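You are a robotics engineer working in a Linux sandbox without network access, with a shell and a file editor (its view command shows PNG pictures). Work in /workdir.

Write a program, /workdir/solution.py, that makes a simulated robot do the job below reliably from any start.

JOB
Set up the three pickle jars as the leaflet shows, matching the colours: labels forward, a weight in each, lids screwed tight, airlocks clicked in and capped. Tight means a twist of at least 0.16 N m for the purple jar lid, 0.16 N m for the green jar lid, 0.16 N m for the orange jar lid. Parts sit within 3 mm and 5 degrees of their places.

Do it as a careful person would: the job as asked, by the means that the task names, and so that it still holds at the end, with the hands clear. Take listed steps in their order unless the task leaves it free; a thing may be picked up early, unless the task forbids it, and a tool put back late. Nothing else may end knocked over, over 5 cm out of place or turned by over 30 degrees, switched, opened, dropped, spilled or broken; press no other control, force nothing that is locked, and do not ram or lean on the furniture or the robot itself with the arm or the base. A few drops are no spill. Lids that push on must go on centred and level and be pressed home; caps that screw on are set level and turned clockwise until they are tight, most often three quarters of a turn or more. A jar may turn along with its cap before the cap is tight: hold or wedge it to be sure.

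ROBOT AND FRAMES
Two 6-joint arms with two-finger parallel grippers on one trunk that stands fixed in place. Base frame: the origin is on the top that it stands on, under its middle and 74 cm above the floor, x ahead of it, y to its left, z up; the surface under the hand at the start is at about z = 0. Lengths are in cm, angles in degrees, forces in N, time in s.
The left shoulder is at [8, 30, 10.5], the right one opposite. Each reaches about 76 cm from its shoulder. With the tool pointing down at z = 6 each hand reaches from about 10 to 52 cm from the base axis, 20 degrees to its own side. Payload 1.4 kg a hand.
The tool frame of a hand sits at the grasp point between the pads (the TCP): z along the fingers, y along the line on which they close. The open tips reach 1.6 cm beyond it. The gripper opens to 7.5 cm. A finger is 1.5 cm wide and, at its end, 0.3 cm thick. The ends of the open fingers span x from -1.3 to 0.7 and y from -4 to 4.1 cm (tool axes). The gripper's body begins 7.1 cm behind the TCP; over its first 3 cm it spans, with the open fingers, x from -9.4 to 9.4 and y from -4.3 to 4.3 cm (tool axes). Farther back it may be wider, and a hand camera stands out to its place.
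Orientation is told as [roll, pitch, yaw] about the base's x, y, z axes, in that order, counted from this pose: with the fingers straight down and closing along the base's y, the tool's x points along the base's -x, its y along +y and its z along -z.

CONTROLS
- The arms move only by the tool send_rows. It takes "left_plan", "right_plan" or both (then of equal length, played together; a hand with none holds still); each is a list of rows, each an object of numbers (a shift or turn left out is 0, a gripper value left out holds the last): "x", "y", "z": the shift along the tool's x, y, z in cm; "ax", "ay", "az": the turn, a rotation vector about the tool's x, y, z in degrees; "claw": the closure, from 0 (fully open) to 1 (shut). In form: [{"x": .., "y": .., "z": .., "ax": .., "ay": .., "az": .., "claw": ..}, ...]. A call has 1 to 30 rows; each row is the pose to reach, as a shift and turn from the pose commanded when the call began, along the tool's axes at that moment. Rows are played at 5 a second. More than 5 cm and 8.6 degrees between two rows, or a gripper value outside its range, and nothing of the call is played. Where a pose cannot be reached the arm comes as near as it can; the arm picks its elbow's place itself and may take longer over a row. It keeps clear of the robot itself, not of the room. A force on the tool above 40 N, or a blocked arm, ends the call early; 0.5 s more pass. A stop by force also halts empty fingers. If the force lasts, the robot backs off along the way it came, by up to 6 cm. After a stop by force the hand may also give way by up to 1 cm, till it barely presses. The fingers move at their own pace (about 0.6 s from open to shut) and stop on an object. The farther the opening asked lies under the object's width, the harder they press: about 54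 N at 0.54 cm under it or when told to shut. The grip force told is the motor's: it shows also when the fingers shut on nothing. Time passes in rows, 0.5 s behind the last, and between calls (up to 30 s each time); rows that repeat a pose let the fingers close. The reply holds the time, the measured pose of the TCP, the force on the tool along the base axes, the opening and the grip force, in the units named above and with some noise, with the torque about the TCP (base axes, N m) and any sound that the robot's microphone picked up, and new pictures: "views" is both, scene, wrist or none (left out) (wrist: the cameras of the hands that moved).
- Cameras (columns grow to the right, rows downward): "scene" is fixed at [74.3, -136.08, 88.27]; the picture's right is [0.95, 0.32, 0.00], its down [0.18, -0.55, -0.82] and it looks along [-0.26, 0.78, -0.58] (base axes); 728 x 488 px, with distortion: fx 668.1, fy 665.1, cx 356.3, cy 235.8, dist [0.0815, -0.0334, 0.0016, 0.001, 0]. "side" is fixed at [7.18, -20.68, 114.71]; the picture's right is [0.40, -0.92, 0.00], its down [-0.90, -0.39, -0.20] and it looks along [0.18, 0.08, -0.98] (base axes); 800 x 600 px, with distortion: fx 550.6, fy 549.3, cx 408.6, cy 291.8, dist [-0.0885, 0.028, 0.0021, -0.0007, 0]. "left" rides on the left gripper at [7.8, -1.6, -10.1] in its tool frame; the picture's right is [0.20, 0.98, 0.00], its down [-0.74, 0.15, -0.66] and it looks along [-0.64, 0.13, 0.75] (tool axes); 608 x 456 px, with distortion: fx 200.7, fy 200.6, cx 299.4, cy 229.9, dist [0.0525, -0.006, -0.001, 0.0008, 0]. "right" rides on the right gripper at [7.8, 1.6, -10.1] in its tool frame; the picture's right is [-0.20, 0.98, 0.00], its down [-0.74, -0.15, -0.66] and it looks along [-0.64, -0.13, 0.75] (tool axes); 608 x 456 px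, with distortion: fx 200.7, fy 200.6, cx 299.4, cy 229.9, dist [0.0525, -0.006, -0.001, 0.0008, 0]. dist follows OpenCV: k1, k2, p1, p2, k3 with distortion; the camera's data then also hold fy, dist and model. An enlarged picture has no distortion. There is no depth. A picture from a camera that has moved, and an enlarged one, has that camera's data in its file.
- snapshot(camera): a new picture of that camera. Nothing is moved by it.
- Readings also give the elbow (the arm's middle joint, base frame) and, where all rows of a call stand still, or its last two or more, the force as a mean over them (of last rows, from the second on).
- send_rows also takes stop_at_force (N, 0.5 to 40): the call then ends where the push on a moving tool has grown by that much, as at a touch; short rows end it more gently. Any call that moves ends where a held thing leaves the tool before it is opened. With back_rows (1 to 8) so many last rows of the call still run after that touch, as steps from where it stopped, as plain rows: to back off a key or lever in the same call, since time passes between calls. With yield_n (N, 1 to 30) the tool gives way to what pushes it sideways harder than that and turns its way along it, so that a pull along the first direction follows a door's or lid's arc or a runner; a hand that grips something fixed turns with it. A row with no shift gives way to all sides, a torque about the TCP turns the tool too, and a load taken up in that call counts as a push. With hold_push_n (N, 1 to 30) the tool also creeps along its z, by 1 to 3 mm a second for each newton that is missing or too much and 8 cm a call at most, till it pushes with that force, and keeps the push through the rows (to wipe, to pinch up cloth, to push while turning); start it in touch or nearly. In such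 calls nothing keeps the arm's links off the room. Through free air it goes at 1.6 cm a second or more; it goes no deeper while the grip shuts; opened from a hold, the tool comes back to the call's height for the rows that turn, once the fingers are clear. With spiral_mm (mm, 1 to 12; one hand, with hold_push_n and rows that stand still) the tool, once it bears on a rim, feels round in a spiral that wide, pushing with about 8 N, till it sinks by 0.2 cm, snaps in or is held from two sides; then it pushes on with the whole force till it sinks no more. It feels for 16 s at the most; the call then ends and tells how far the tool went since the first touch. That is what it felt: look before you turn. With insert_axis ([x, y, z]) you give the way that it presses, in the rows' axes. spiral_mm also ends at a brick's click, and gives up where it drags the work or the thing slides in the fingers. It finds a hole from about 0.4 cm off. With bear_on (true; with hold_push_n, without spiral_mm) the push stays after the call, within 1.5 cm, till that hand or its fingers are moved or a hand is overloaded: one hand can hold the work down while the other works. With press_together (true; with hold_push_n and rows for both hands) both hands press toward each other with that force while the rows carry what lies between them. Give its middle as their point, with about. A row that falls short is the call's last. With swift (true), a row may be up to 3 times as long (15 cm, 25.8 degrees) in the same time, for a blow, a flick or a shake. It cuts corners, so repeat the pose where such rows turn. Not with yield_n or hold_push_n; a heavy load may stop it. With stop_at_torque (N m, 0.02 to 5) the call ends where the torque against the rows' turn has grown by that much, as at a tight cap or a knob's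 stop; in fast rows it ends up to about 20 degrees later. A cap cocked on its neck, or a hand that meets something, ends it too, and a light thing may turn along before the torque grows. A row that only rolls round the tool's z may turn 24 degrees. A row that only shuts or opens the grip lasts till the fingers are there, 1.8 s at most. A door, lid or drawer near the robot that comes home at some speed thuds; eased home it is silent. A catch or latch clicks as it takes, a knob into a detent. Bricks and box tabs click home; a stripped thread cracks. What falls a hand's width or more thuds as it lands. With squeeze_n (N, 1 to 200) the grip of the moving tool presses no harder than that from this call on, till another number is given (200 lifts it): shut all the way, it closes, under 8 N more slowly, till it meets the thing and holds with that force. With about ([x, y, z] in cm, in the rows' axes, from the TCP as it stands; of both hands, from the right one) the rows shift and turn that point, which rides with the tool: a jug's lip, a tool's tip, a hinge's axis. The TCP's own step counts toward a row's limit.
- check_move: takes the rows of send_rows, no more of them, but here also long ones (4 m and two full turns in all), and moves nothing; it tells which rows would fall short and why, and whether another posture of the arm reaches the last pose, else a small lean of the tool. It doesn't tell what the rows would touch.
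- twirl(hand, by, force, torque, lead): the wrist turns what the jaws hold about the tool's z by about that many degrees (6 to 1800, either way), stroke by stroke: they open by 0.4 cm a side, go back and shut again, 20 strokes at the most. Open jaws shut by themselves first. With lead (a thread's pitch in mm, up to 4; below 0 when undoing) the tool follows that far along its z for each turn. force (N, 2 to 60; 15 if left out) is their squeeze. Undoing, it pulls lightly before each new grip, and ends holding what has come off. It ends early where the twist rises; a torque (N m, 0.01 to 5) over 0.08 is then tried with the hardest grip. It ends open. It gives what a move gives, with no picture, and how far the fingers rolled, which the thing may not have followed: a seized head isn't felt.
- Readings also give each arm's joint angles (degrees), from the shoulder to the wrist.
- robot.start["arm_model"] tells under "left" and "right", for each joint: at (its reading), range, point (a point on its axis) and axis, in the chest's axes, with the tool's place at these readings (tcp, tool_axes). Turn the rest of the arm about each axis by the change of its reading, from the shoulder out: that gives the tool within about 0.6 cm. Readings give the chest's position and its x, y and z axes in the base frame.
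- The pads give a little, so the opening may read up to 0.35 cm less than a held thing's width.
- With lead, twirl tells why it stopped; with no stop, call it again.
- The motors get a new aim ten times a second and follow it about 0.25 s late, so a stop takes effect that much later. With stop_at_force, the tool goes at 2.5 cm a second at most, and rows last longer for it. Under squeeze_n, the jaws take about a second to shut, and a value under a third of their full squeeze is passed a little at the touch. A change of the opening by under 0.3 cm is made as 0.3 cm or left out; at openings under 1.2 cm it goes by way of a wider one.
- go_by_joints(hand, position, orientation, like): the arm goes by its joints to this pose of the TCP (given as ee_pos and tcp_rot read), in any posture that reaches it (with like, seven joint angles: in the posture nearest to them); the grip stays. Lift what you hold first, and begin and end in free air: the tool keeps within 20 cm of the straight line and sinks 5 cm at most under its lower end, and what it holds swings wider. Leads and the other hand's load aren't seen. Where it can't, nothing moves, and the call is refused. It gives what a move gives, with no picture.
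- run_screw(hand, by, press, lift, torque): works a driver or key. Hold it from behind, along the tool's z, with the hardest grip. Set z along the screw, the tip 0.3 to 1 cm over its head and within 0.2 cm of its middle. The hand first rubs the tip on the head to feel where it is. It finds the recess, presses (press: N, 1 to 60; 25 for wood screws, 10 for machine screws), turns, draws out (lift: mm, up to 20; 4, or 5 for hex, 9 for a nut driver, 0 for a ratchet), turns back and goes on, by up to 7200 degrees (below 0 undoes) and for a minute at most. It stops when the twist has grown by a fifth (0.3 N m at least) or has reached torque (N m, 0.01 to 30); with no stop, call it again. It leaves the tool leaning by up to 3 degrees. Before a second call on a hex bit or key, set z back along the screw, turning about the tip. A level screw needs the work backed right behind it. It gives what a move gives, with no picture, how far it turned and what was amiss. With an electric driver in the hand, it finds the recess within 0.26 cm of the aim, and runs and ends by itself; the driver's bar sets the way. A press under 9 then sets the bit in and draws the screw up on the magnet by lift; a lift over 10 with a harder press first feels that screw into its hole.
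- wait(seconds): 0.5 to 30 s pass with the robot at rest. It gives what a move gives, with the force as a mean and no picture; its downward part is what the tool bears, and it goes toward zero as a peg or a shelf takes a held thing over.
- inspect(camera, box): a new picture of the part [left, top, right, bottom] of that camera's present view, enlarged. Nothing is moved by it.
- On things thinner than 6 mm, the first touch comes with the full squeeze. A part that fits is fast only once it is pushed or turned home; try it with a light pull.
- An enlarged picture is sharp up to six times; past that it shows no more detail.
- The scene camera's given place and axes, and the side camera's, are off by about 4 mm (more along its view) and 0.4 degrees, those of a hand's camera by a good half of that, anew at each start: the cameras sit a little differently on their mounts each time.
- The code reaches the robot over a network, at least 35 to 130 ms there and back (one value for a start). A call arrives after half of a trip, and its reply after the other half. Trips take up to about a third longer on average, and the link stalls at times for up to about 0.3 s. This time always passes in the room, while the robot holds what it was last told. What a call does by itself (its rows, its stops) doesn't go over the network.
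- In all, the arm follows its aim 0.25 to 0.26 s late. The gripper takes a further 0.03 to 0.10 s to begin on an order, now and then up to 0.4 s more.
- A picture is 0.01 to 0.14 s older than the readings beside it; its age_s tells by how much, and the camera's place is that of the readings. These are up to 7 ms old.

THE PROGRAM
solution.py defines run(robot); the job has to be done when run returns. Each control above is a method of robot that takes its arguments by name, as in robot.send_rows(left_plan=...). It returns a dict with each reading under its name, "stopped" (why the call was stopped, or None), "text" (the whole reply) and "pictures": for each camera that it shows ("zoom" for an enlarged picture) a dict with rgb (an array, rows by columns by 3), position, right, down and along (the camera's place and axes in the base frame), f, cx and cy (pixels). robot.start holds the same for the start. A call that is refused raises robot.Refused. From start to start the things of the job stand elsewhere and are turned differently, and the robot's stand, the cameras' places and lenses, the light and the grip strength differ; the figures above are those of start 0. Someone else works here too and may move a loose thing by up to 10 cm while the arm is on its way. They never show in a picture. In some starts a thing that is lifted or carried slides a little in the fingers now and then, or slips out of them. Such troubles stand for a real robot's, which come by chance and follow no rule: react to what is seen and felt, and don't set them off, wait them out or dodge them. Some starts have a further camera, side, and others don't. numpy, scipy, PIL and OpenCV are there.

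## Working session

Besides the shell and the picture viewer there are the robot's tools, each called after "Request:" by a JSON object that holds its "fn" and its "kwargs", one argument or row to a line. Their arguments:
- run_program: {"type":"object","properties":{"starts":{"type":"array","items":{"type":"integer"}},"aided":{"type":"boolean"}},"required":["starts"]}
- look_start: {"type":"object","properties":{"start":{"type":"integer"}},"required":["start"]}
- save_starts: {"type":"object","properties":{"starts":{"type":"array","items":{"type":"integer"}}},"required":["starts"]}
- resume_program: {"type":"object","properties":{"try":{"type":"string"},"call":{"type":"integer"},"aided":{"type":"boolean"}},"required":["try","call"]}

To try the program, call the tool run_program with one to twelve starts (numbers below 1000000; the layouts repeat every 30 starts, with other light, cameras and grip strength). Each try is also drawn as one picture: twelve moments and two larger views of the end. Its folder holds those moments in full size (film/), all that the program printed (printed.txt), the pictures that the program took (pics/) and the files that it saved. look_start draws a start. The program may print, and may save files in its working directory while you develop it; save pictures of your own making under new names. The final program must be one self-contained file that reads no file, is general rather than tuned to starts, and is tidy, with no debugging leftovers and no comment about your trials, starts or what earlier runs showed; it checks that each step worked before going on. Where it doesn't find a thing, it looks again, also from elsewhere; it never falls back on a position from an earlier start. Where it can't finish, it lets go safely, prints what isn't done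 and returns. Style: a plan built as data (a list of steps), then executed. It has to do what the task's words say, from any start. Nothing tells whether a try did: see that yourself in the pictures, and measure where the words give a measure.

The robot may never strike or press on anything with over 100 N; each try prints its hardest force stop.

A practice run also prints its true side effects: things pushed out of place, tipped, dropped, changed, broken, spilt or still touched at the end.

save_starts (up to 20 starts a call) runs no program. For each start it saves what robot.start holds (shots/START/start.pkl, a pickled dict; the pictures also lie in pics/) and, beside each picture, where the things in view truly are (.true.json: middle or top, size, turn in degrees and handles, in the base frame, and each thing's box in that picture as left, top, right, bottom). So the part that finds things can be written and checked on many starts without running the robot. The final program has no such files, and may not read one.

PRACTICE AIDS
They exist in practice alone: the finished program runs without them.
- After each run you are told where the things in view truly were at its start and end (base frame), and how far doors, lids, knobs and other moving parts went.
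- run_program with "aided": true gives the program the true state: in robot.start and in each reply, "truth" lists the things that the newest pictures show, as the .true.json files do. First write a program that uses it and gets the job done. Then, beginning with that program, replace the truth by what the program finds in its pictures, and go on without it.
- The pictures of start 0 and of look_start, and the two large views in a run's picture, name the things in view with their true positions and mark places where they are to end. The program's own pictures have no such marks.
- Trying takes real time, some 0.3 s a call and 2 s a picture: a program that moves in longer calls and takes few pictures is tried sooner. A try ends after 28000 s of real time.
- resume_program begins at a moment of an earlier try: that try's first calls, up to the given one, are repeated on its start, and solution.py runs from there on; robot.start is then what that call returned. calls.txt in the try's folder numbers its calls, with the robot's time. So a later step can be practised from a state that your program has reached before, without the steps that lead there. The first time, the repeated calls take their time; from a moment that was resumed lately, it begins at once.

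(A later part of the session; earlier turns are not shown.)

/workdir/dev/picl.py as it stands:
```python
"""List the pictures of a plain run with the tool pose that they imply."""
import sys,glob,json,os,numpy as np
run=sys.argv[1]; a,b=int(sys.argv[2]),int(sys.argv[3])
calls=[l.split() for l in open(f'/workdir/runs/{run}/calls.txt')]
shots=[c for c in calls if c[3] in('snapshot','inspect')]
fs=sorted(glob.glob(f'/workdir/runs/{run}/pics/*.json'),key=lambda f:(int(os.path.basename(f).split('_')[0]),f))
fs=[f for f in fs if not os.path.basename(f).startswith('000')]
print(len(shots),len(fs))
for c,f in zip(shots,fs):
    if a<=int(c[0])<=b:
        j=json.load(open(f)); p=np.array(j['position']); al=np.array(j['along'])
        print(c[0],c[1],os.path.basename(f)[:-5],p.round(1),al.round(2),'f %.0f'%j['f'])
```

```bash
cd /workdir && python dev/picl.py 055_start222 90 175 | cut -c1-120; awk '$2>140 && $2<230' runs/055_start222/calls.txt | tr '\n' ';' | sed 's/ s send_rows//g' | cut -c1-1500
```

```text
797 797
90 122.6 106_scene [ 93.9 -26.   97.5] [-0.52  0.04 -0.86] f 418
91 122.9 107_zoom [ 93.9 -26.   97.5] [-0.52  0.04 -0.86] f 2450
92 123.2 108_zoom [ 93.9 -26.   97.5] [-0.52  0.04 -0.86] f 2441
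93 123.5 109_zoom [ 93.9 -26.   97.5] [-0.52  0.04 -0.86] f 2494
94 124.0 110_zoom [ 93.9 -26.   97.5] [-0.52  0.04 -0.86] f 2472
95 124.6 111_zoom [ 93.9 -26.   97.5] [-0.52  0.04 -0.86] f 2470
96 125.0 112_zoom [ 93.9 -26.   97.5] [-0.52  0.04 -0.86] f 2494
97 125.6 113_zoom [ 93.9 -26.   97.5] [-0.52  0.04 -0.86] f 2513
98 126.1 114_zoom [ 93.9 -26.   97.5] [-0.52  0.04 -0.86] f 2499
99 126.4 115_zoom [ 93.9 -26.   97.5] [-0.52  0.04 -0.86] f 2441
100 126.8 116_zoom [ 93.9 -26.   97.5] [-0.52  0.04 -0.86] f 2438
101 127.1 117_zoom [ 93.9 -26.   97.5] [-0.52  0.04 -0.86] f 2438
102 127.5 118_right [ 16.3 -32.4  27.5] [ 0.82 -0.42 -0.38] f 201
103 128.3 119_zoom [ 16.3 -32.4  27.5] [ 0.82 -0.42 -0.38] f 547
104 129.3 120_right [ 16.3 -32.4  27.5] [ 0.82 -0.42 -0.38] f 201
105 129.6 122_zoom [ 16.3 -32.4  27.5] [ 0.82 -0.42 -0.38] f 1198
108 133.2 125_right [ 24.7 -30.   21.2] [ 0.64  0.46 -0.62] f 201
109 133.3 126_right [ 24.7 -30.   21.2] [ 0.64  0.46 -0.62] f 201
110 135.9 127_side [ -1.5 -43.6 142.2] [ 0.23  0.14 -0.96] f 752
111 136.9 128_scene [ 93.9 -26.   97.5] [-0.52  0.04 -0.86] f 418
114 146.0 132_zoom [ 66.2 -38.   10. ] [ 0.77 -0.57 -0.29] f 712
120 156.2 139_zoom [ 62.4 -38.6   9.8] [ 0.77 -0.57 -0.27] f 580
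121 156.5 140_side [ -1.5 -43.6 142.2] [ 0.23  0.14 -0.96] f 752
122 157.4 141_scene [ 93.9 -26.   97.5] [-0.52  0.04 -0.86] f 418
125 160.2 144_zoom [ 66.1 -38.1   9.9] [ 0.77 -0.57 -0.29] f 712
131 170.2 151_zoom [ 62.3 -38.3   9.9] [ 0.77 -0.57 -0.28] f 588
132 170.5 152_side [ -1.5 -43.6 142.2] [ 0.23  0.14 -0.96] f 752
133 171.4 153_scene [ 93.9 -26.   97.5] [-0.52  0.04 -0.86] f 418
136 175.3 156_zoom [ 72.4 -34.   13.3] [ 0.26 -0.81 -0.53] f 726
144 186.3 165_zoom [ 68.9 -32.7  12.8] [ 0.24 -0.81 -0.54] f 571
145 186.8 166_zoom [ 68.9 -32.7  12.7] [ 0.24 -0.81 -0.54] f 595
146 187.2 167_zoom [ 68.9 -32.7  12.7] [ 0.24 -0.81 -0.54] f 609
150 191.1 172_side [ -1.5 -43.6 142.2] [ 0.23  0.14 -0.96] f 752
151 191.3 173_zoom [ -1.5 -43.6 142.2] [ 0.23  0.14 -0.96] f 4415
152 192.9 174_zoom [ -1.5 -43.6 142.2] [ 0.23  0.14 -0.96] f 4411
153 194.7 175_zoom [ -1.5 -43.6 142.2] [ 0.23  0.14 -0.96] f 4194
154 196.1 176_zoom [ -1.5 -43.6 142.2] [ 0.23  0.14 -0.96] f 4407
155 199.0 177_zoom [ -1.5 -43.6 142.2] [ 0.23  0.14 -0.96] f 4399
156 200.2 178_zoom [ -1.5 -43.6 142.2] [ 0.23  0.14 -0.96] f 4261
157 200.6 179_zoom [ -1.5 -43.6 142.2] [ 0.23  0.14 -0.96] f 4278
158 202.2 180_zoom [ -1.5 -43.6 142.2] [ 0.23  0.14 -0.96] f 4296
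159 203.7 182_zoom [ -1.5 -43.6 142.2] [ 0.23  0.14 -0.96] f 4413
160 206.4 183_zoom [ -1.5 -43.6 142.2] [ 0.23  0.14 -0.96] f 4413
161 208.7 184_scene [ 93.9 -26.   97.5] [-0.52  0.04 -0.86] f 418
162 208.9 185_zoom [ 93.9 -26.   97.5] [-0.52  0.04 -0.86] f 2460
163 209.9 186_zoom [ 93.9 -26.   97.5] [-0.52  0.04 -0.86] f 2448
164 210.9 187_zoom [ 93.9 -26.   97.5] [-0.52  0.04 -0.86] f 2436
165 212.2 188_zoom [ 93.9 -26.   97.5] [-0.52  0.04 -0.86] f 2441
166 213.4 189_zoom [ 93.9 -26.   97.5] [-0.52  0.04 -0.86] f 2480
167 214.9 190_zoom [ 93.9 -26.   97.5] [-0.52  0.04 -0.86] f 2438
168 216.3 191_zoom [ 93.9 -26.   97.5] [-0.52  0.04 -0.86] f 2438
169 217.5 192_zoom [ 93.9 -26.   97.5] [-0.52  0.04 -0.86] f 2450
170 218.8 193_zoom [ 93.9 -26.   97.5] [-0.52  0.04 -0.86] f 2438
171 221.0 194_zoom [ 93.9 -26.   97.5] [-0.52  0.04 -0.86] f 2438
172 222.7 196_zoom [ 93.9 -26.   97.5] [-0.52  0.04 -0.86] f 2441
173 224.9 197_right [ 68.9 -32.7  20.5] [ 0.25 -0.81 -0.53] f 201
174 225.1 198_zoom [ 68.9 -32.7  20.5] [ 0.25 -0.81 -0.53] f 379
175 226.2 199_zoom [ 68.9 -32.7  20.5] [ 0.25 -0.81 -0.53] f 628
112 140.3;113 145.9;114 146.0 s inspect;115 148.2;116 150.0;117 153.4;118 155.0;119 156.2;120 156.2 s inspect;121 156.5 s snapshot;122 157.4 s snapshot;123 159.4;124 160.1;125 160.2 s inspect;126 162.4;127 164.2;128 167.6;129 169.0;130 170.1;131 170.2 s inspect;132 170.5 s snapshot;133 171.4 s snapshot;134 174.5;135 175.2;136 175.3 s inspect;137 177.2;138 178.2;139 179.0;140 180.8;141 184.1;142 185.5;143 186.3;144 186.3 s inspect;145 186.8 s inspect;146 187.2 s inspect;147 188.4 s wait;148 189.4 s wait;149 191.0;150 191.1 s snapshot;151 191.3 s inspect;152 192.9 s inspect;153 194.7 s inspect;154 196.1 s inspect;155 199.0 s inspect;156 200.2 s inspect;157 200.6 s inspect;158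 202.2 s inspect;159 203.7 s inspect;160 206.4 s inspect;161 208.7 s snapshot;162 208.9 s inspect;163 209.9 s inspect;164 210.9 s inspect;165 212.2 s inspect;166 213.4 s inspect;167 214.9 s inspect;168 216.3 s inspect;169 217.5 s inspect;170 218.8 s inspect;171 221.0 s inspect;172 222.7 s inspect;173 224.9 s snapshot;174 225.1 s inspect;175 226.2 s inspect;
```

```bash
cd /workdir && ls && wc -l src/*.py
```

```text
dev
pics
runs
shots
solution.py
src
src_028
src_029
src_031
src_035
src_036
src_038
src_039
src_040
src_041
src_043
src_044
src_047
src_055
start0
   175 src/a_geometry.py
   110 src/b_robot.py
   130 src/c_things.py
   301 src/d_vision.py
   165 src/e_finding.py
   208 src/f_arm.py
   343 src/g_planning.py
   217 src/h_bench.py
   313 src/i_finder.py
   225 src/j_handling.py
   437 src/k_job.py
  2624 total
```

```bash
cd /workdir && ls -d */ | head -50; ls runs 2>/dev/null | tail -30; find . -maxdepth 2 -name "055*" | head -20
```

```text
dev/
pics/
runs/
shots/
src/
src_028/
src_029/
src_031/
src_035/
src_036/
src_038/
src_039/
src_040/
src_041/
src_043/
src_044/
src_047/
src_055/
start0/
047_start201
047_start202
047_start203
047_start204
047_start205
047_start206
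047_start207
047_start208
047_start209
047_start210
047_start211
048_start200
049_start200
050_start200
051_start200
052_start200
053_start200
054_start200
055_start212
055_start213
055_start214
055_start215
055_start216
055_start217
055_start218
055_start219
055_start220
055_start221
055_start222
055_start223
./runs/055_start215
./runs/055_start221
./runs/055_start213
./runs/055_start214
./runs/055_start220
./runs/055_start218
./runs/055_start219
./runs/055_start223
./runs/055_start216
./runs/055_start222
./runs/055_start217
./runs/055_start212
```

```bash
cd /workdir && cat src/k_job.py
```

```text
# ---------------------------------------------------------------- the job

# How each part is set on its seat: how high over it the hand stops, the push that follows, how high the part then
# rests, and from what height on it must have caught on the rim.
SETTING = {'jar': (0.5, 3, 0, 0.85), 'weight': (0.3, 1.5, 0, 1.5), 'lid': (1.1, 3, 0.8, 0.94),
           'airlock': (0.25, 0, 0.15, 0.55), 'cap': (0.15, 3, 0, 0.55)}
TWIST = 0.3  # N m; well over the 0.16 that count as tight
THREAD = 700  # about how far a lid turns from resting on its thread to tight
CENTRED = 0.13  # how near to its jar's axis a weight is set
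SHIFTED = {'lid': 0.2, 'airlock': 0.27}  # from how far off that axis it is set anew, though this part is on
ATTEMPTS = 15
BACKED_OFF = frame(-3.5 * Z)
# Where a part is aimed at, from its seat, in one try after another.
GROPING = np.vstack([np.zeros((2, 3)), 0.25 * spin(Z, [0, 180, 60, 240, 120, 300])[:, :3, 0]])


class Job(Handler):
    def __init__(self, robot):
        super().__init__(robot)
        self.reopened = None  # the colour of a jar that is being opened and closed again
        self.flaws = {}  # for each colour, what has been done, but not as well as asked

    def entries(self, thing, colour):
        """The poses from which a part goes into its seat."""
        return likenesses(thing, moved(self.seat(thing.kind, colour), (thing.shape.entry + 0.5) * Z))

    def order(self):
        """The pockets, beginning with the one that the others would stand in front of."""
        return sorted(COLOURS, key=lambda colour: -min(norm(place(self.seat('jar', colour)) - base) for base in BASES.values()))

    def in_its_turn(self, thing, colour):
        """The other things as they will stand when a part's turn comes."""
        turns = list(itertools.product(PARTS, self.order()))
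        before = turns[:turns.index((thing.kind, colour))]
        return ([Thing(kind, pocket, self.seat(kind, pocket), pocket) for kind, pocket in before]
                + [other for other in self.besides(thing) if (other.kind, other.colour) not in before
                   and other.kind not in ('stand', *PARTS[:PARTS.index(thing.kind)])] + self.homes)

    def lay_out(self):
        """Fetch the parts that would be hard to reach once the jars stand in the rack."""
        for thing in sorted((thing for thing in self.things if thing.kind in PARTS and thing.loose),
                            key=lambda thing: min(norm(thing.middle - base) for base in BASES.values())):
            colour = thing.colour or self.order()[-1]
            solids = self.among(self.in_its_turn(thing, colour))
            if taking_cost(thing, solids) < 5:
                continue
            rests = self.rests(thing, self.besides(thing))
            parking = {arm: grasp_costs(arm, thing, rests.reshape(-1, 4, 4), solids[arm]) for arm in solids}
            ending = {arm: grasp_costs(arm, thing, self.entries(thing, colour), solids[arm]) + fitting_costs(thing) for arm in solids}
            self.shift(thing, rests.reshape(-1, 4, 4), onward_costs(thing, rests, parking, ending))

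    def aim(self, arm, kind, colour):
        """A seat as the arm has to aim at it from here, and how surely: 2 by the part under it, 1 by the rack, else 0."""
        rack, off = self.sight_rack(arm), None
        seat = self.seat(kind, colour) if rack is None else rack @ frame([self.pockets[colour], 0, SHAPES[kind].seat])
        if kind == 'lid' and arm.held:
            off = self.neck_offset(arm, self.fitted('jar', colour), seat)
        elif kind in ('airlock', 'cap') and place(arm.camera)[2] > SHAPES['lid'].seat + 3.3:
            lid = self.measure(arm, self.fitted('lid', colour), 0.4)
            if lid is not None and lean(lid) < 3:
                off = place(lid) + (SHAPES[kind].seat - SHAPES['lid'].seat) * Z - place(seat)
        if off is not None and norm(off[:2]) < 0.6 and abs(off[2]) < 0.7:
            return moved(seat, off), 2
        return seat, int(rack is not None)

    def neck_offset(self, arm, jar, seat):
        """How far from a lid's seat the neck of its jar is seen, or None. Along the view that counts by half."""
        down = frame((jar.shape.seat - SHAPES['lid'].seat) * Z)
        view = self.view(arm, jar, apply(seat, rings((3.5, -3), (3.5, 3))))
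        glass = best_of(fit(view, jar, start, freedom(start, place(seat), np.eye(3), [0.25, 0.25, 0.1], [0.5, 0.5, 2]))
                        for start in moved(seat @ down, GROPING[1:]))
        off = (place(glass.pose @ np.linalg.inv(down)) - place(seat)) * [1, 1, 0]
        ray = unit((place(seat) - place(view.pose)) * [1, 1, 0])
        return off - ray * (off @ ray) / 2 if glass.quality > 0.5 and glass.in_sight > 0.1 else None

    def line_up(self, arm, colour, entry, offset):
        """Bring the load close over its seat, turned like the entry pose. Returns the pose that it is to sink to."""
        thing = arm.held
        turn = bearing(entry[:3, 0]) - bearing(self.seat(thing.kind, colour)[:3, 0])
        too_low = thing.shape.seat + 4.5 - place(arm.camera)[2]  # seen edge-on, a seat's distance is unsure
        if too_low > 0:
            with contextlib.suppress(Trouble):
                arm.settle(moved(arm.tool, too_low * Z), 0.4)
        aims = []
        for tolerance in (0.15, 0.1):
            aims.insert(0, self.aim(arm, thing.kind, colour))
            seat = moved(swung(max(aims, key=lambda aim: aim[1])[0], turn), offset)
            self.lower(arm, seat, thing.shape.entry + 0.6, tolerance)
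            self.measure_held(arm)
        if thing.labels.argmax():
            raise Trouble(f'the label of the {thing} is not in front')
        self.lower(arm, seat, thing.shape.entry + 0.3, 0.07)
        return seat

    def sink(self, arm, seat):
        """Lower the load into its seat. False if it has come down on the rim, or beside it."""
        height, push, _, caught = SETTING[arm.held.kind]
        if arm.held.kind in ROUND:
            arm.squeeze(LIGHT)
        with contextlib.suppress(Trouble):
            self.lower(arm, seat, height, 0.07 if arm.held.kind == 'weight' else 0.2)
            if push:
                arm.press(push)
        arm.check_load()
        if arm.held.kind == 'airlock' and not self.is_over(place(arm.load), arm.held.colour, 0.8):
            return False
        return place(arm.load)[2] - place(seat)[2] < caught

    def insert(self, arm, colour):
        """Bring the load to its seat and sink it in. Returns the seat as the arm sees it."""
        entry = self.carry(arm, self.entries(arm.held, colour), 1.5)
        for offset in GROPING:
            seat = self.line_up(arm, colour, entry, offset)
            if self.sink(arm, seat):
                return moved(seat, -offset)
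            arm.withdraw(1.5 * Z)
            self.measure_held(arm)
        raise Trouble(f'the {arm.held} does not go in')

    def put_in(self, kind, colour):
        """Set a part on its seat, unless it is there."""
        if self.fitted(kind, colour):
            return
        parts = [thing for thing in self.find(kind) if thing.loose and thing.colour in (None, colour)]
        in_the_way = [thing for thing in parts if self.is_over(thing.middle, colour, 3)]
        thing = min(in_the_way or parts, key=lambda thing: taking_cost(thing, self.among(self.besides(thing))))
        arm = self.bring(thing, self.entries(thing, colour), fitting_costs(thing)).arm
        snaps, rest = arm.snaps, SETTING[kind][2] * Z
        try:
            seat = self.insert(arm, colour)
            self.let_go(arm)
        except Slipped:
            if kind == 'jar' or not self.is_over(place(arm.load), colour, 4):
                raise
            seat, arm.held = self.seat(kind, colour), None  # it may have fallen onto its seat
            arm.withdraw(thing.shape.rise * Z)
        thing.pose, thing.pocket, thing.clicked = moved(self.seat(kind, colour), rest), colour, arm.snaps > snaps
        self.confirm(arm, thing, moved(seat, rest))

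    def confirm(self, arm, thing, expected):
        """Check that a part that has been let go stands at its place; in doubt, from other sides too."""
        astray = []
        for turn in (None, 0, 50, -50):
            if turn is not None:
                self.face(arm, thing.middle, 8, bearing(thing.middle - BASES[arm.hand]) + turn)
                expected = thing.pose
            seen = self.measure(arm, thing, 0.5)
            seen = self.find_cocked(arm, thing) if seen is None else seen
            if seen is not None:
                off = place(seen) - place(expected)
                level = lean(seen) < (4 if thing.kind in ('jar', 'cap') else 7)
                if norm(off[:2]) < (1.3 if thing.kind == 'weight' else 0.45) and abs(off[2]) < 0.6 and level:
                    return
                astray.append(seen)
            if len(astray) == 2:
                break
        if not astray:
            self.lose(thing)
        thing.pose, thing.pocket = astray[-1], None
        raise Trouble(f'the {thing} does not sit right')

    def reach_over(self, thing, height, tilts, opening):
        """Get an arm close to gripping a fitted part at a height, by the easiest of the tilts, the first being liked best.

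        Returns the arm, the gripping pose, and where the part is seen.
        """
        azimuths, slants = grid(AZIMUTHS, np.maximum(tilts, thing.shape.steepest)).T
        choices = frame(place(thing.pose) + height * Z) @ facing(azimuths, slants) @ frame(-Z)
        solids = self.among(self.besides(thing, self.fitted('jar', thing.pocket)))
        costs = {arm: hardship(arm, np.stack([choices, choices @ BACKED_OFF], 1), opening, solids[arm]) @ [1, 0.3]
                 + np.abs(slants - tilts[0]) / 15 + 3 * (not arm.calibrated) for arm in solids}
        arm = min(costs, key=lambda arm: costs[arm].min())
        if not np.isfinite(costs[arm].min()):
            raise Trouble(f'the {thing} is out of reach')
        tool = choices[costs[arm].argmin()]
        self.engage(arm)
        arm.set_opening(opening)
        self.travel(arm, tool @ BACKED_OFF)
        seen = self.measure(arm, thing, 0.5)
        if seen is None:
            arm.shunned.append(tool)
            self.confirm(arm, thing, thing.pose)
            raise Trouble(f'the {thing} cannot be made out from this side')
        return arm, tool, seen

    def off_centre(self, arm, weight):
        """Where a weight is seen, and how far from the axis of its jar; that is None unless both are made out."""
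        jar, points = self.fitted('jar', weight.pocket), weight.points()
        view = self.view(arm, weight, points + 0.75 * np.sign(points - weight.middle))
        disc = best_of(fit(view, weight, start, freedom(start, place(start), np.eye(3), [0.25, 0.25, 0.1], [0.5] * 3),
                           (20, 10, 6, 4, 3)) for start in moved(weight.pose, GROPING[1:]))
        view.screens.append(weight.points(disc.pose))
        shift = place(disc.pose) - place(weight.pose)
        starts = moved(jar.pose, [shift, shift * Z])
        glass = best_of(fit(view, jar, start, freedom(start, place(disc.pose), np.eye(3), [0.25, 0.25, 0.05], [1, 1, 2]))
                        for start in starts)
        axis = place(glass.pose @ frame((weight.shape.seat - jar.shape.seat + 0.45) * Z))
        sure = min(disc.quality, glass.quality) > 0.5
        return place(disc.pose), view.offset(place(disc.pose @ frame(0.45 * Z)), axis) if sure else None

    def put_weight_in(self, colour):
        """Put a weight in a jar. It has play there, so it is taken anew and set right until it lies in the middle."""
        self.put_in('weight', colour)
        weight = self.fitted('weight', colour)
        arm, tool, _ = self.reach_over(weight, weight.shape.grip_z + 0.2, (22, 17, 27, 32, 40), 2.2)
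        grasp, swerve = np.linalg.inv(weight.pose) @ tool, np.zeros(3)
        for count in range(5):
            seen, off = self.off_centre(arm, weight)
            if off is None or not CENTRED + 0.015 * count < norm(off) < 0.9:
                return
            swerve += 0.6 * off * (count > 0)
            seat, _ = self.aim(arm, 'weight', colour)
            pose = moved(weight.pose, [*seen[:2], place(seat)[2]] - place(weight.pose))
            with arm.trying(tool):
                arm.settle(moved(pose @ grasp, 1.5 * Z), 0.1)
                self.take(arm, weight, pose, grasp, LIGHT)
            self.sink(arm, moved(pose, -off - swerve))
            self.let_go(arm)
            weight.pose = self.seat('weight', colour)

    def stroke(self, arm, lid, point):
        """The tool poses of the longest clockwise turn about a point on the lid."""
        azimuths = bearing(point - BASES[arm.hand]) + np.arange(60, -61, -5)
        strokes = []
        for tilt in np.maximum((20, 25, 15, 30, 35, 40, 45), lid.shape.steepest):
            tools = frame(point) @ facing(azimuths, tilt) @ frame(-Z)
            easy = hardship(arm, tools, FULLY_OPEN, self.solids(arm, self.besides(lid))) < 3
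            strokes += [tools[list(run)] for fine, run in itertools.groupby(range(len(tools)), easy.__getitem__) if fine]
        longest = max(strokes, key=lambda tools: min(len(tools), 19), default=())
        if len(longest) < 5:
            raise Trouble(f'there is no room to turn the {lid}')
        return longest

    def turn_lid(self, lid, way):
        """Turn a lid stroke by stroke: down until it resists twice at the start of a stroke (way 1), or up till it is free (-1).

        The grip is light while the lid runs easily. Returns the arm.
        """
        arm, _, seen = self.reach_over(lid, lid.shape.grip_z, (20, 30, 40), FULLY_OPEN)
        point, first, stops = place(seen) + lid.shape.grip_z * Z, lid.turned, 0
        tools = self.stroke(arm, lid, point)[::way]
        self.travel(arm, within_limits(arm, tools[0] @ BACKED_OFF))
        while True:
            if lid.turned > first + 2 * THREAD or stops > 3:
                raise Trouble(f'the {lid} does not turn as it should')
            sunk = SETTING['lid'][2] * np.diff(np.clip([first, lid.turned], 0, THREAD)) / THREAD
            arm.settle(moved(tools[0], -sunk * Z), 0.15)
            arm.grip(lid, LIGHT)
            if stops or lid.turned > THREAD or way < 0 and lid.turned == first:
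                arm.squeeze(30)
            start = arm.tool
            turns = turned(start, np.outer(-5 * way * np.arange(1, len(tools)), Z), point)
            stopped = arm.follow(turns, stop_at_torque=TWIST if way > 0 else 5 * TWIST, **arm.pushing(3))
            angle = norm(between(start, arm.tool)[3:])
            lid.turned += way * angle
            stops = stops + 1 if 'torque' in (stopped or '') and angle < 20 else 0
            arm.release(7.2)
            if stops == 2 and way > 0 or lid.turned < -90:
                break
            arm.follow(np.array([*turns[:int(angle / 5)][::-1], start]))
        arm.withdraw(lid.shape.rise * Z)
        lid.pose = moved(self.seat('lid', lid.pocket), (way < 0) * SETTING['lid'][2] * Z)
        return arm

    def take_lid_off(self, colour):
        lid, = self.find('lid', colour)
        if lid.pocket:
            self.turn_lid(lid, -1)
            lid.pocket, lid.turned = None, 0.0
        if place(lid.pose)[2] > POCKET_FLOOR + SHAPES['jar'].grip_z:
            rests = self.rests(lid, self.besides(lid)).reshape(-1, 4, 4)
            self.shift(lid, rests, 0.03 * norm(place(rests) - lid.middle))

    def screw_lid(self, colour):
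        self.put_in('lid', colour)
        lid = self.fitted('lid', colour)
        arm = self.turn_lid(lid, 1)
        self.confirm(arm, lid, self.aim(arm, 'lid', colour)[0])

    def has_shifted(self, colour, limit):
        """Whether a weight lies more than so far from the axis of its closed jar, as it is seen through the glass."""
        weight, lid = self.fitted('weight', colour), self.fitted('lid', colour)
        points = np.vstack([weight.points(), lid.points()])
        arm = self.arm_for(weight.middle)
        self.engage(arm)
        stiffness, pull, sightings = np.eye(2) / 0.4 ** 2, np.zeros(2), 0
        for turn in (-50, 50, 0, -25, 25):
            self.face(arm, weight.middle, 7, bearing(weight.middle - BASES[arm.hand]) + turn, 40)
            view = self.view(arm, lid, points + np.sign(points - weight.middle))
            top = best_of(fit_resting(view, lid, moved(lid.pose, shift), 0.3) for shift in GROPING[1:])
            view.screens.append(lid.points(top.pose))
            due = frame(place(top.pose) + (weight.shape.seat - lid.shape.seat) * Z)
            disc = best_of(fit(view, weight, start, freedom(start, place(start), np.eye(3), [0.25, 0.25, 0.05], [0.3] * 3),
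                               (10, 6, 4, 3)) for start in moved(due, GROPING[1:]))
            if top.quality > 0.25 and disc.quality > SEEN['weight']:
                ray = unit(place(due) - place(view.pose))
                sureness = spin(Z, bearing(ray))[:2, :2] * [ray[2] ** 2 / 0.025, 1 / 0.05]  # along the view, and across it
                sureness *= ramp(disc.quality, 0.35, 0.75)  # a poor fit may lie on a glare in the glass
                stiffness += sureness @ sureness.T
                pull += sureness @ sureness.T @ view.offset(place(disc.pose), place(due))[:2]
                sightings += 1
            beyond = norm(np.linalg.solve(stiffness, pull)) - limit
            if sightings >= 2 and beyond < -0.06 or sightings >= 3 and beyond > 0.1:
                break
        return beyond > 0

    def reopen(self, colour):
        """Open a jar, set its weight right and close it again. An airlock that is clicked in stays in the lid."""
        self.reopened = colour
        self.riding += [airlock for airlock in self.find('airlock', colour) if airlock.clicked]
        self.things = self.besides(*self.riding)
        lid, = self.find('lid', colour)
        lid.topped = bool(self.riding)
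        self.take_lid_off(colour)
        self.put_weight_in(colour)
        self.screw_lid(colour)
        self.things += self.riding
        self.reopened, self.riding, lid.topped = None, [], False

    def check_weight(self, last_part, colour):
        """Set a weight right, if it has shifted while the last part went on."""
        for count in itertools.count():
            if self.reopened != colour and not self.has_shifted(colour, SHIFTED[last_part] + 0.02 * count):
                self.flaws.pop(colour, None)
                return
            if count == 3:
                self.flaws[colour] = f'The weight in the {colour} jar does not stay in the middle.'
                return
            self.reopen(colour)

    def click_airlock(self, colour):
        """Set the airlock into its grommet, take it anew from above and press it home."""
        self.put_in('airlock', colour)
        airlock = self.fitted('airlock', colour)
        if airlock.clicked:
            return
        opening = airlock.shape.grip_width + PLAY['airlock']
        arm, tool, seen = self.reach_over(airlock, 5.6, (15, 10, 20, 30, 40), opening)
        with arm.trying(tool):
            arm.settle(moved(tool, place(seen @ frame(5.6 * Z)) - place(airlock.pose) - 5.6 * Z), 0.1)
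            arm.grip(airlock, LIGHT)
            arm.squeeze(200)
            snaps = arm.snaps
            arm.bear_down(32)
            airlock.clicked = arm.snaps > snaps
            arm.release(opening)
            arm.withdraw(3 * Z)
            if not airlock.clicked:
                raise Trouble(f'the {airlock} has not clicked')
        airlock.pose = self.seat('airlock', colour)

    def put_stand_back(self):
        """Put the airlock stand back, if it has been set aside or pushed."""
        for stand, home in zip(self.find('stand'), self.homes):
            change = between(home.pose, stand.pose)
            if norm(change[:3]) > 3 or norm(change[3:]) > 18:
                self.shift(stand, home.pose[None])

    def check_stand(self):
        """Look at the airlock stand anew, and put it back if need be."""
        self.clear_hands()
        for stand in self.find('stand'):
            self.things.remove(stand)
            if not self.seek_large('stand', self.cameras) and any(self.measure(eye, stand) is not None for eye in self.cameras):
                self.things.append(stand)
        if self.homes and not any(self.seek_large('stand', eyes) for eyes in self.poses_to_search_from()):
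            raise Trouble('the airlock stand is not in sight')
        self.put_stand_back()

    def empty_hands(self):
        """Set down, straight below, whatever is still held."""
        for arm in self.arms.values():
            if arm.held:
                arm.move(moved(arm.tool, -place(arm.tool)[2] * Z), 0.5, stop_at_force=GENTLE)
                self.let_go(arm)

    def clear_hands(self):
        for arm in self.arms.values():
            self.park(arm)

    def plan(self):
        """The steps of the job, each as what it is to do and a call that does it."""
        stages = [[('stand the {} jar in its pocket, label forward', self.put_in, 'jar')],
                  [('put a weight in the {} jar', self.put_weight_in)],
                  [('screw the {} lid on', self.screw_lid)],
                  [('see that the weight lies in the middle of the {} jar', self.check_weight, 'lid')],
                  [('click the {} airlock in', self.click_airlock),
                   ('see that the weight still lies in the middle of the {} jar', self.check_weight, 'airlock')],
                  [('cap the {} airlock', self.put_in, 'cap')]]
        return [('bring the parts within reach', self.lay_out),
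                ('put the airlock stand back', self.put_stand_back),
                *((text.format(colour), functools.partial(*call, colour))
                  for stage in stages for colour in self.order() for text, *call in stage),
                ('see that the airlock stand is at its place', self.check_stand),
                ('take the hands away', self.clear_hands)]

    def attempt(self, action):
        """Do a step, anew after any trouble. Returns the last trouble if it stays undone."""
        trouble = None
        for _ in range(ATTEMPTS):
            try:
                if trouble:
                    print(f'Trying anew, because {trouble}.')
                    self.recover()
                if self.arms['right'].calibrated and (trouble or self.missing()):
                    self.search()
                    self.set_upright()
                return action()
            except (Trouble, self.robot.Refused) as error:
                if isinstance(trouble, NotFound) and isinstance(error, NotFound):
                    return error
                trouble = error
        return trouble

    def execute(self, steps):
        """Do the steps in their order. True if all are done."""
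        for index, (_, action) in enumerate(steps):
            trouble = self.attempt(action)
            if trouble:
                self.give_up()
                print(f'Stopped, because {trouble}. Not done:', *(text for text, _ in steps[index:]), sep='\n- ')
                return False
        return True

    def give_up(self):
        for action in (self.recover, self.put_stand_back, self.empty_hands, self.clear_hands):
            with contextlib.suppress(Trouble, self.robot.Refused):
                action()


def run(robot):
    job = Job(robot)
    looking = [('find the rack', job.survey), ('find the parts', job.find_parts), ("read the rack's labels", job.read_rack)]
    if job.execute(looking) and job.execute(job.plan()) and not job.flaws:
        print('The three jars are set up.')
    else:
        print(*job.flaws.values(), 'The job is not finished.', sep='\n')
```

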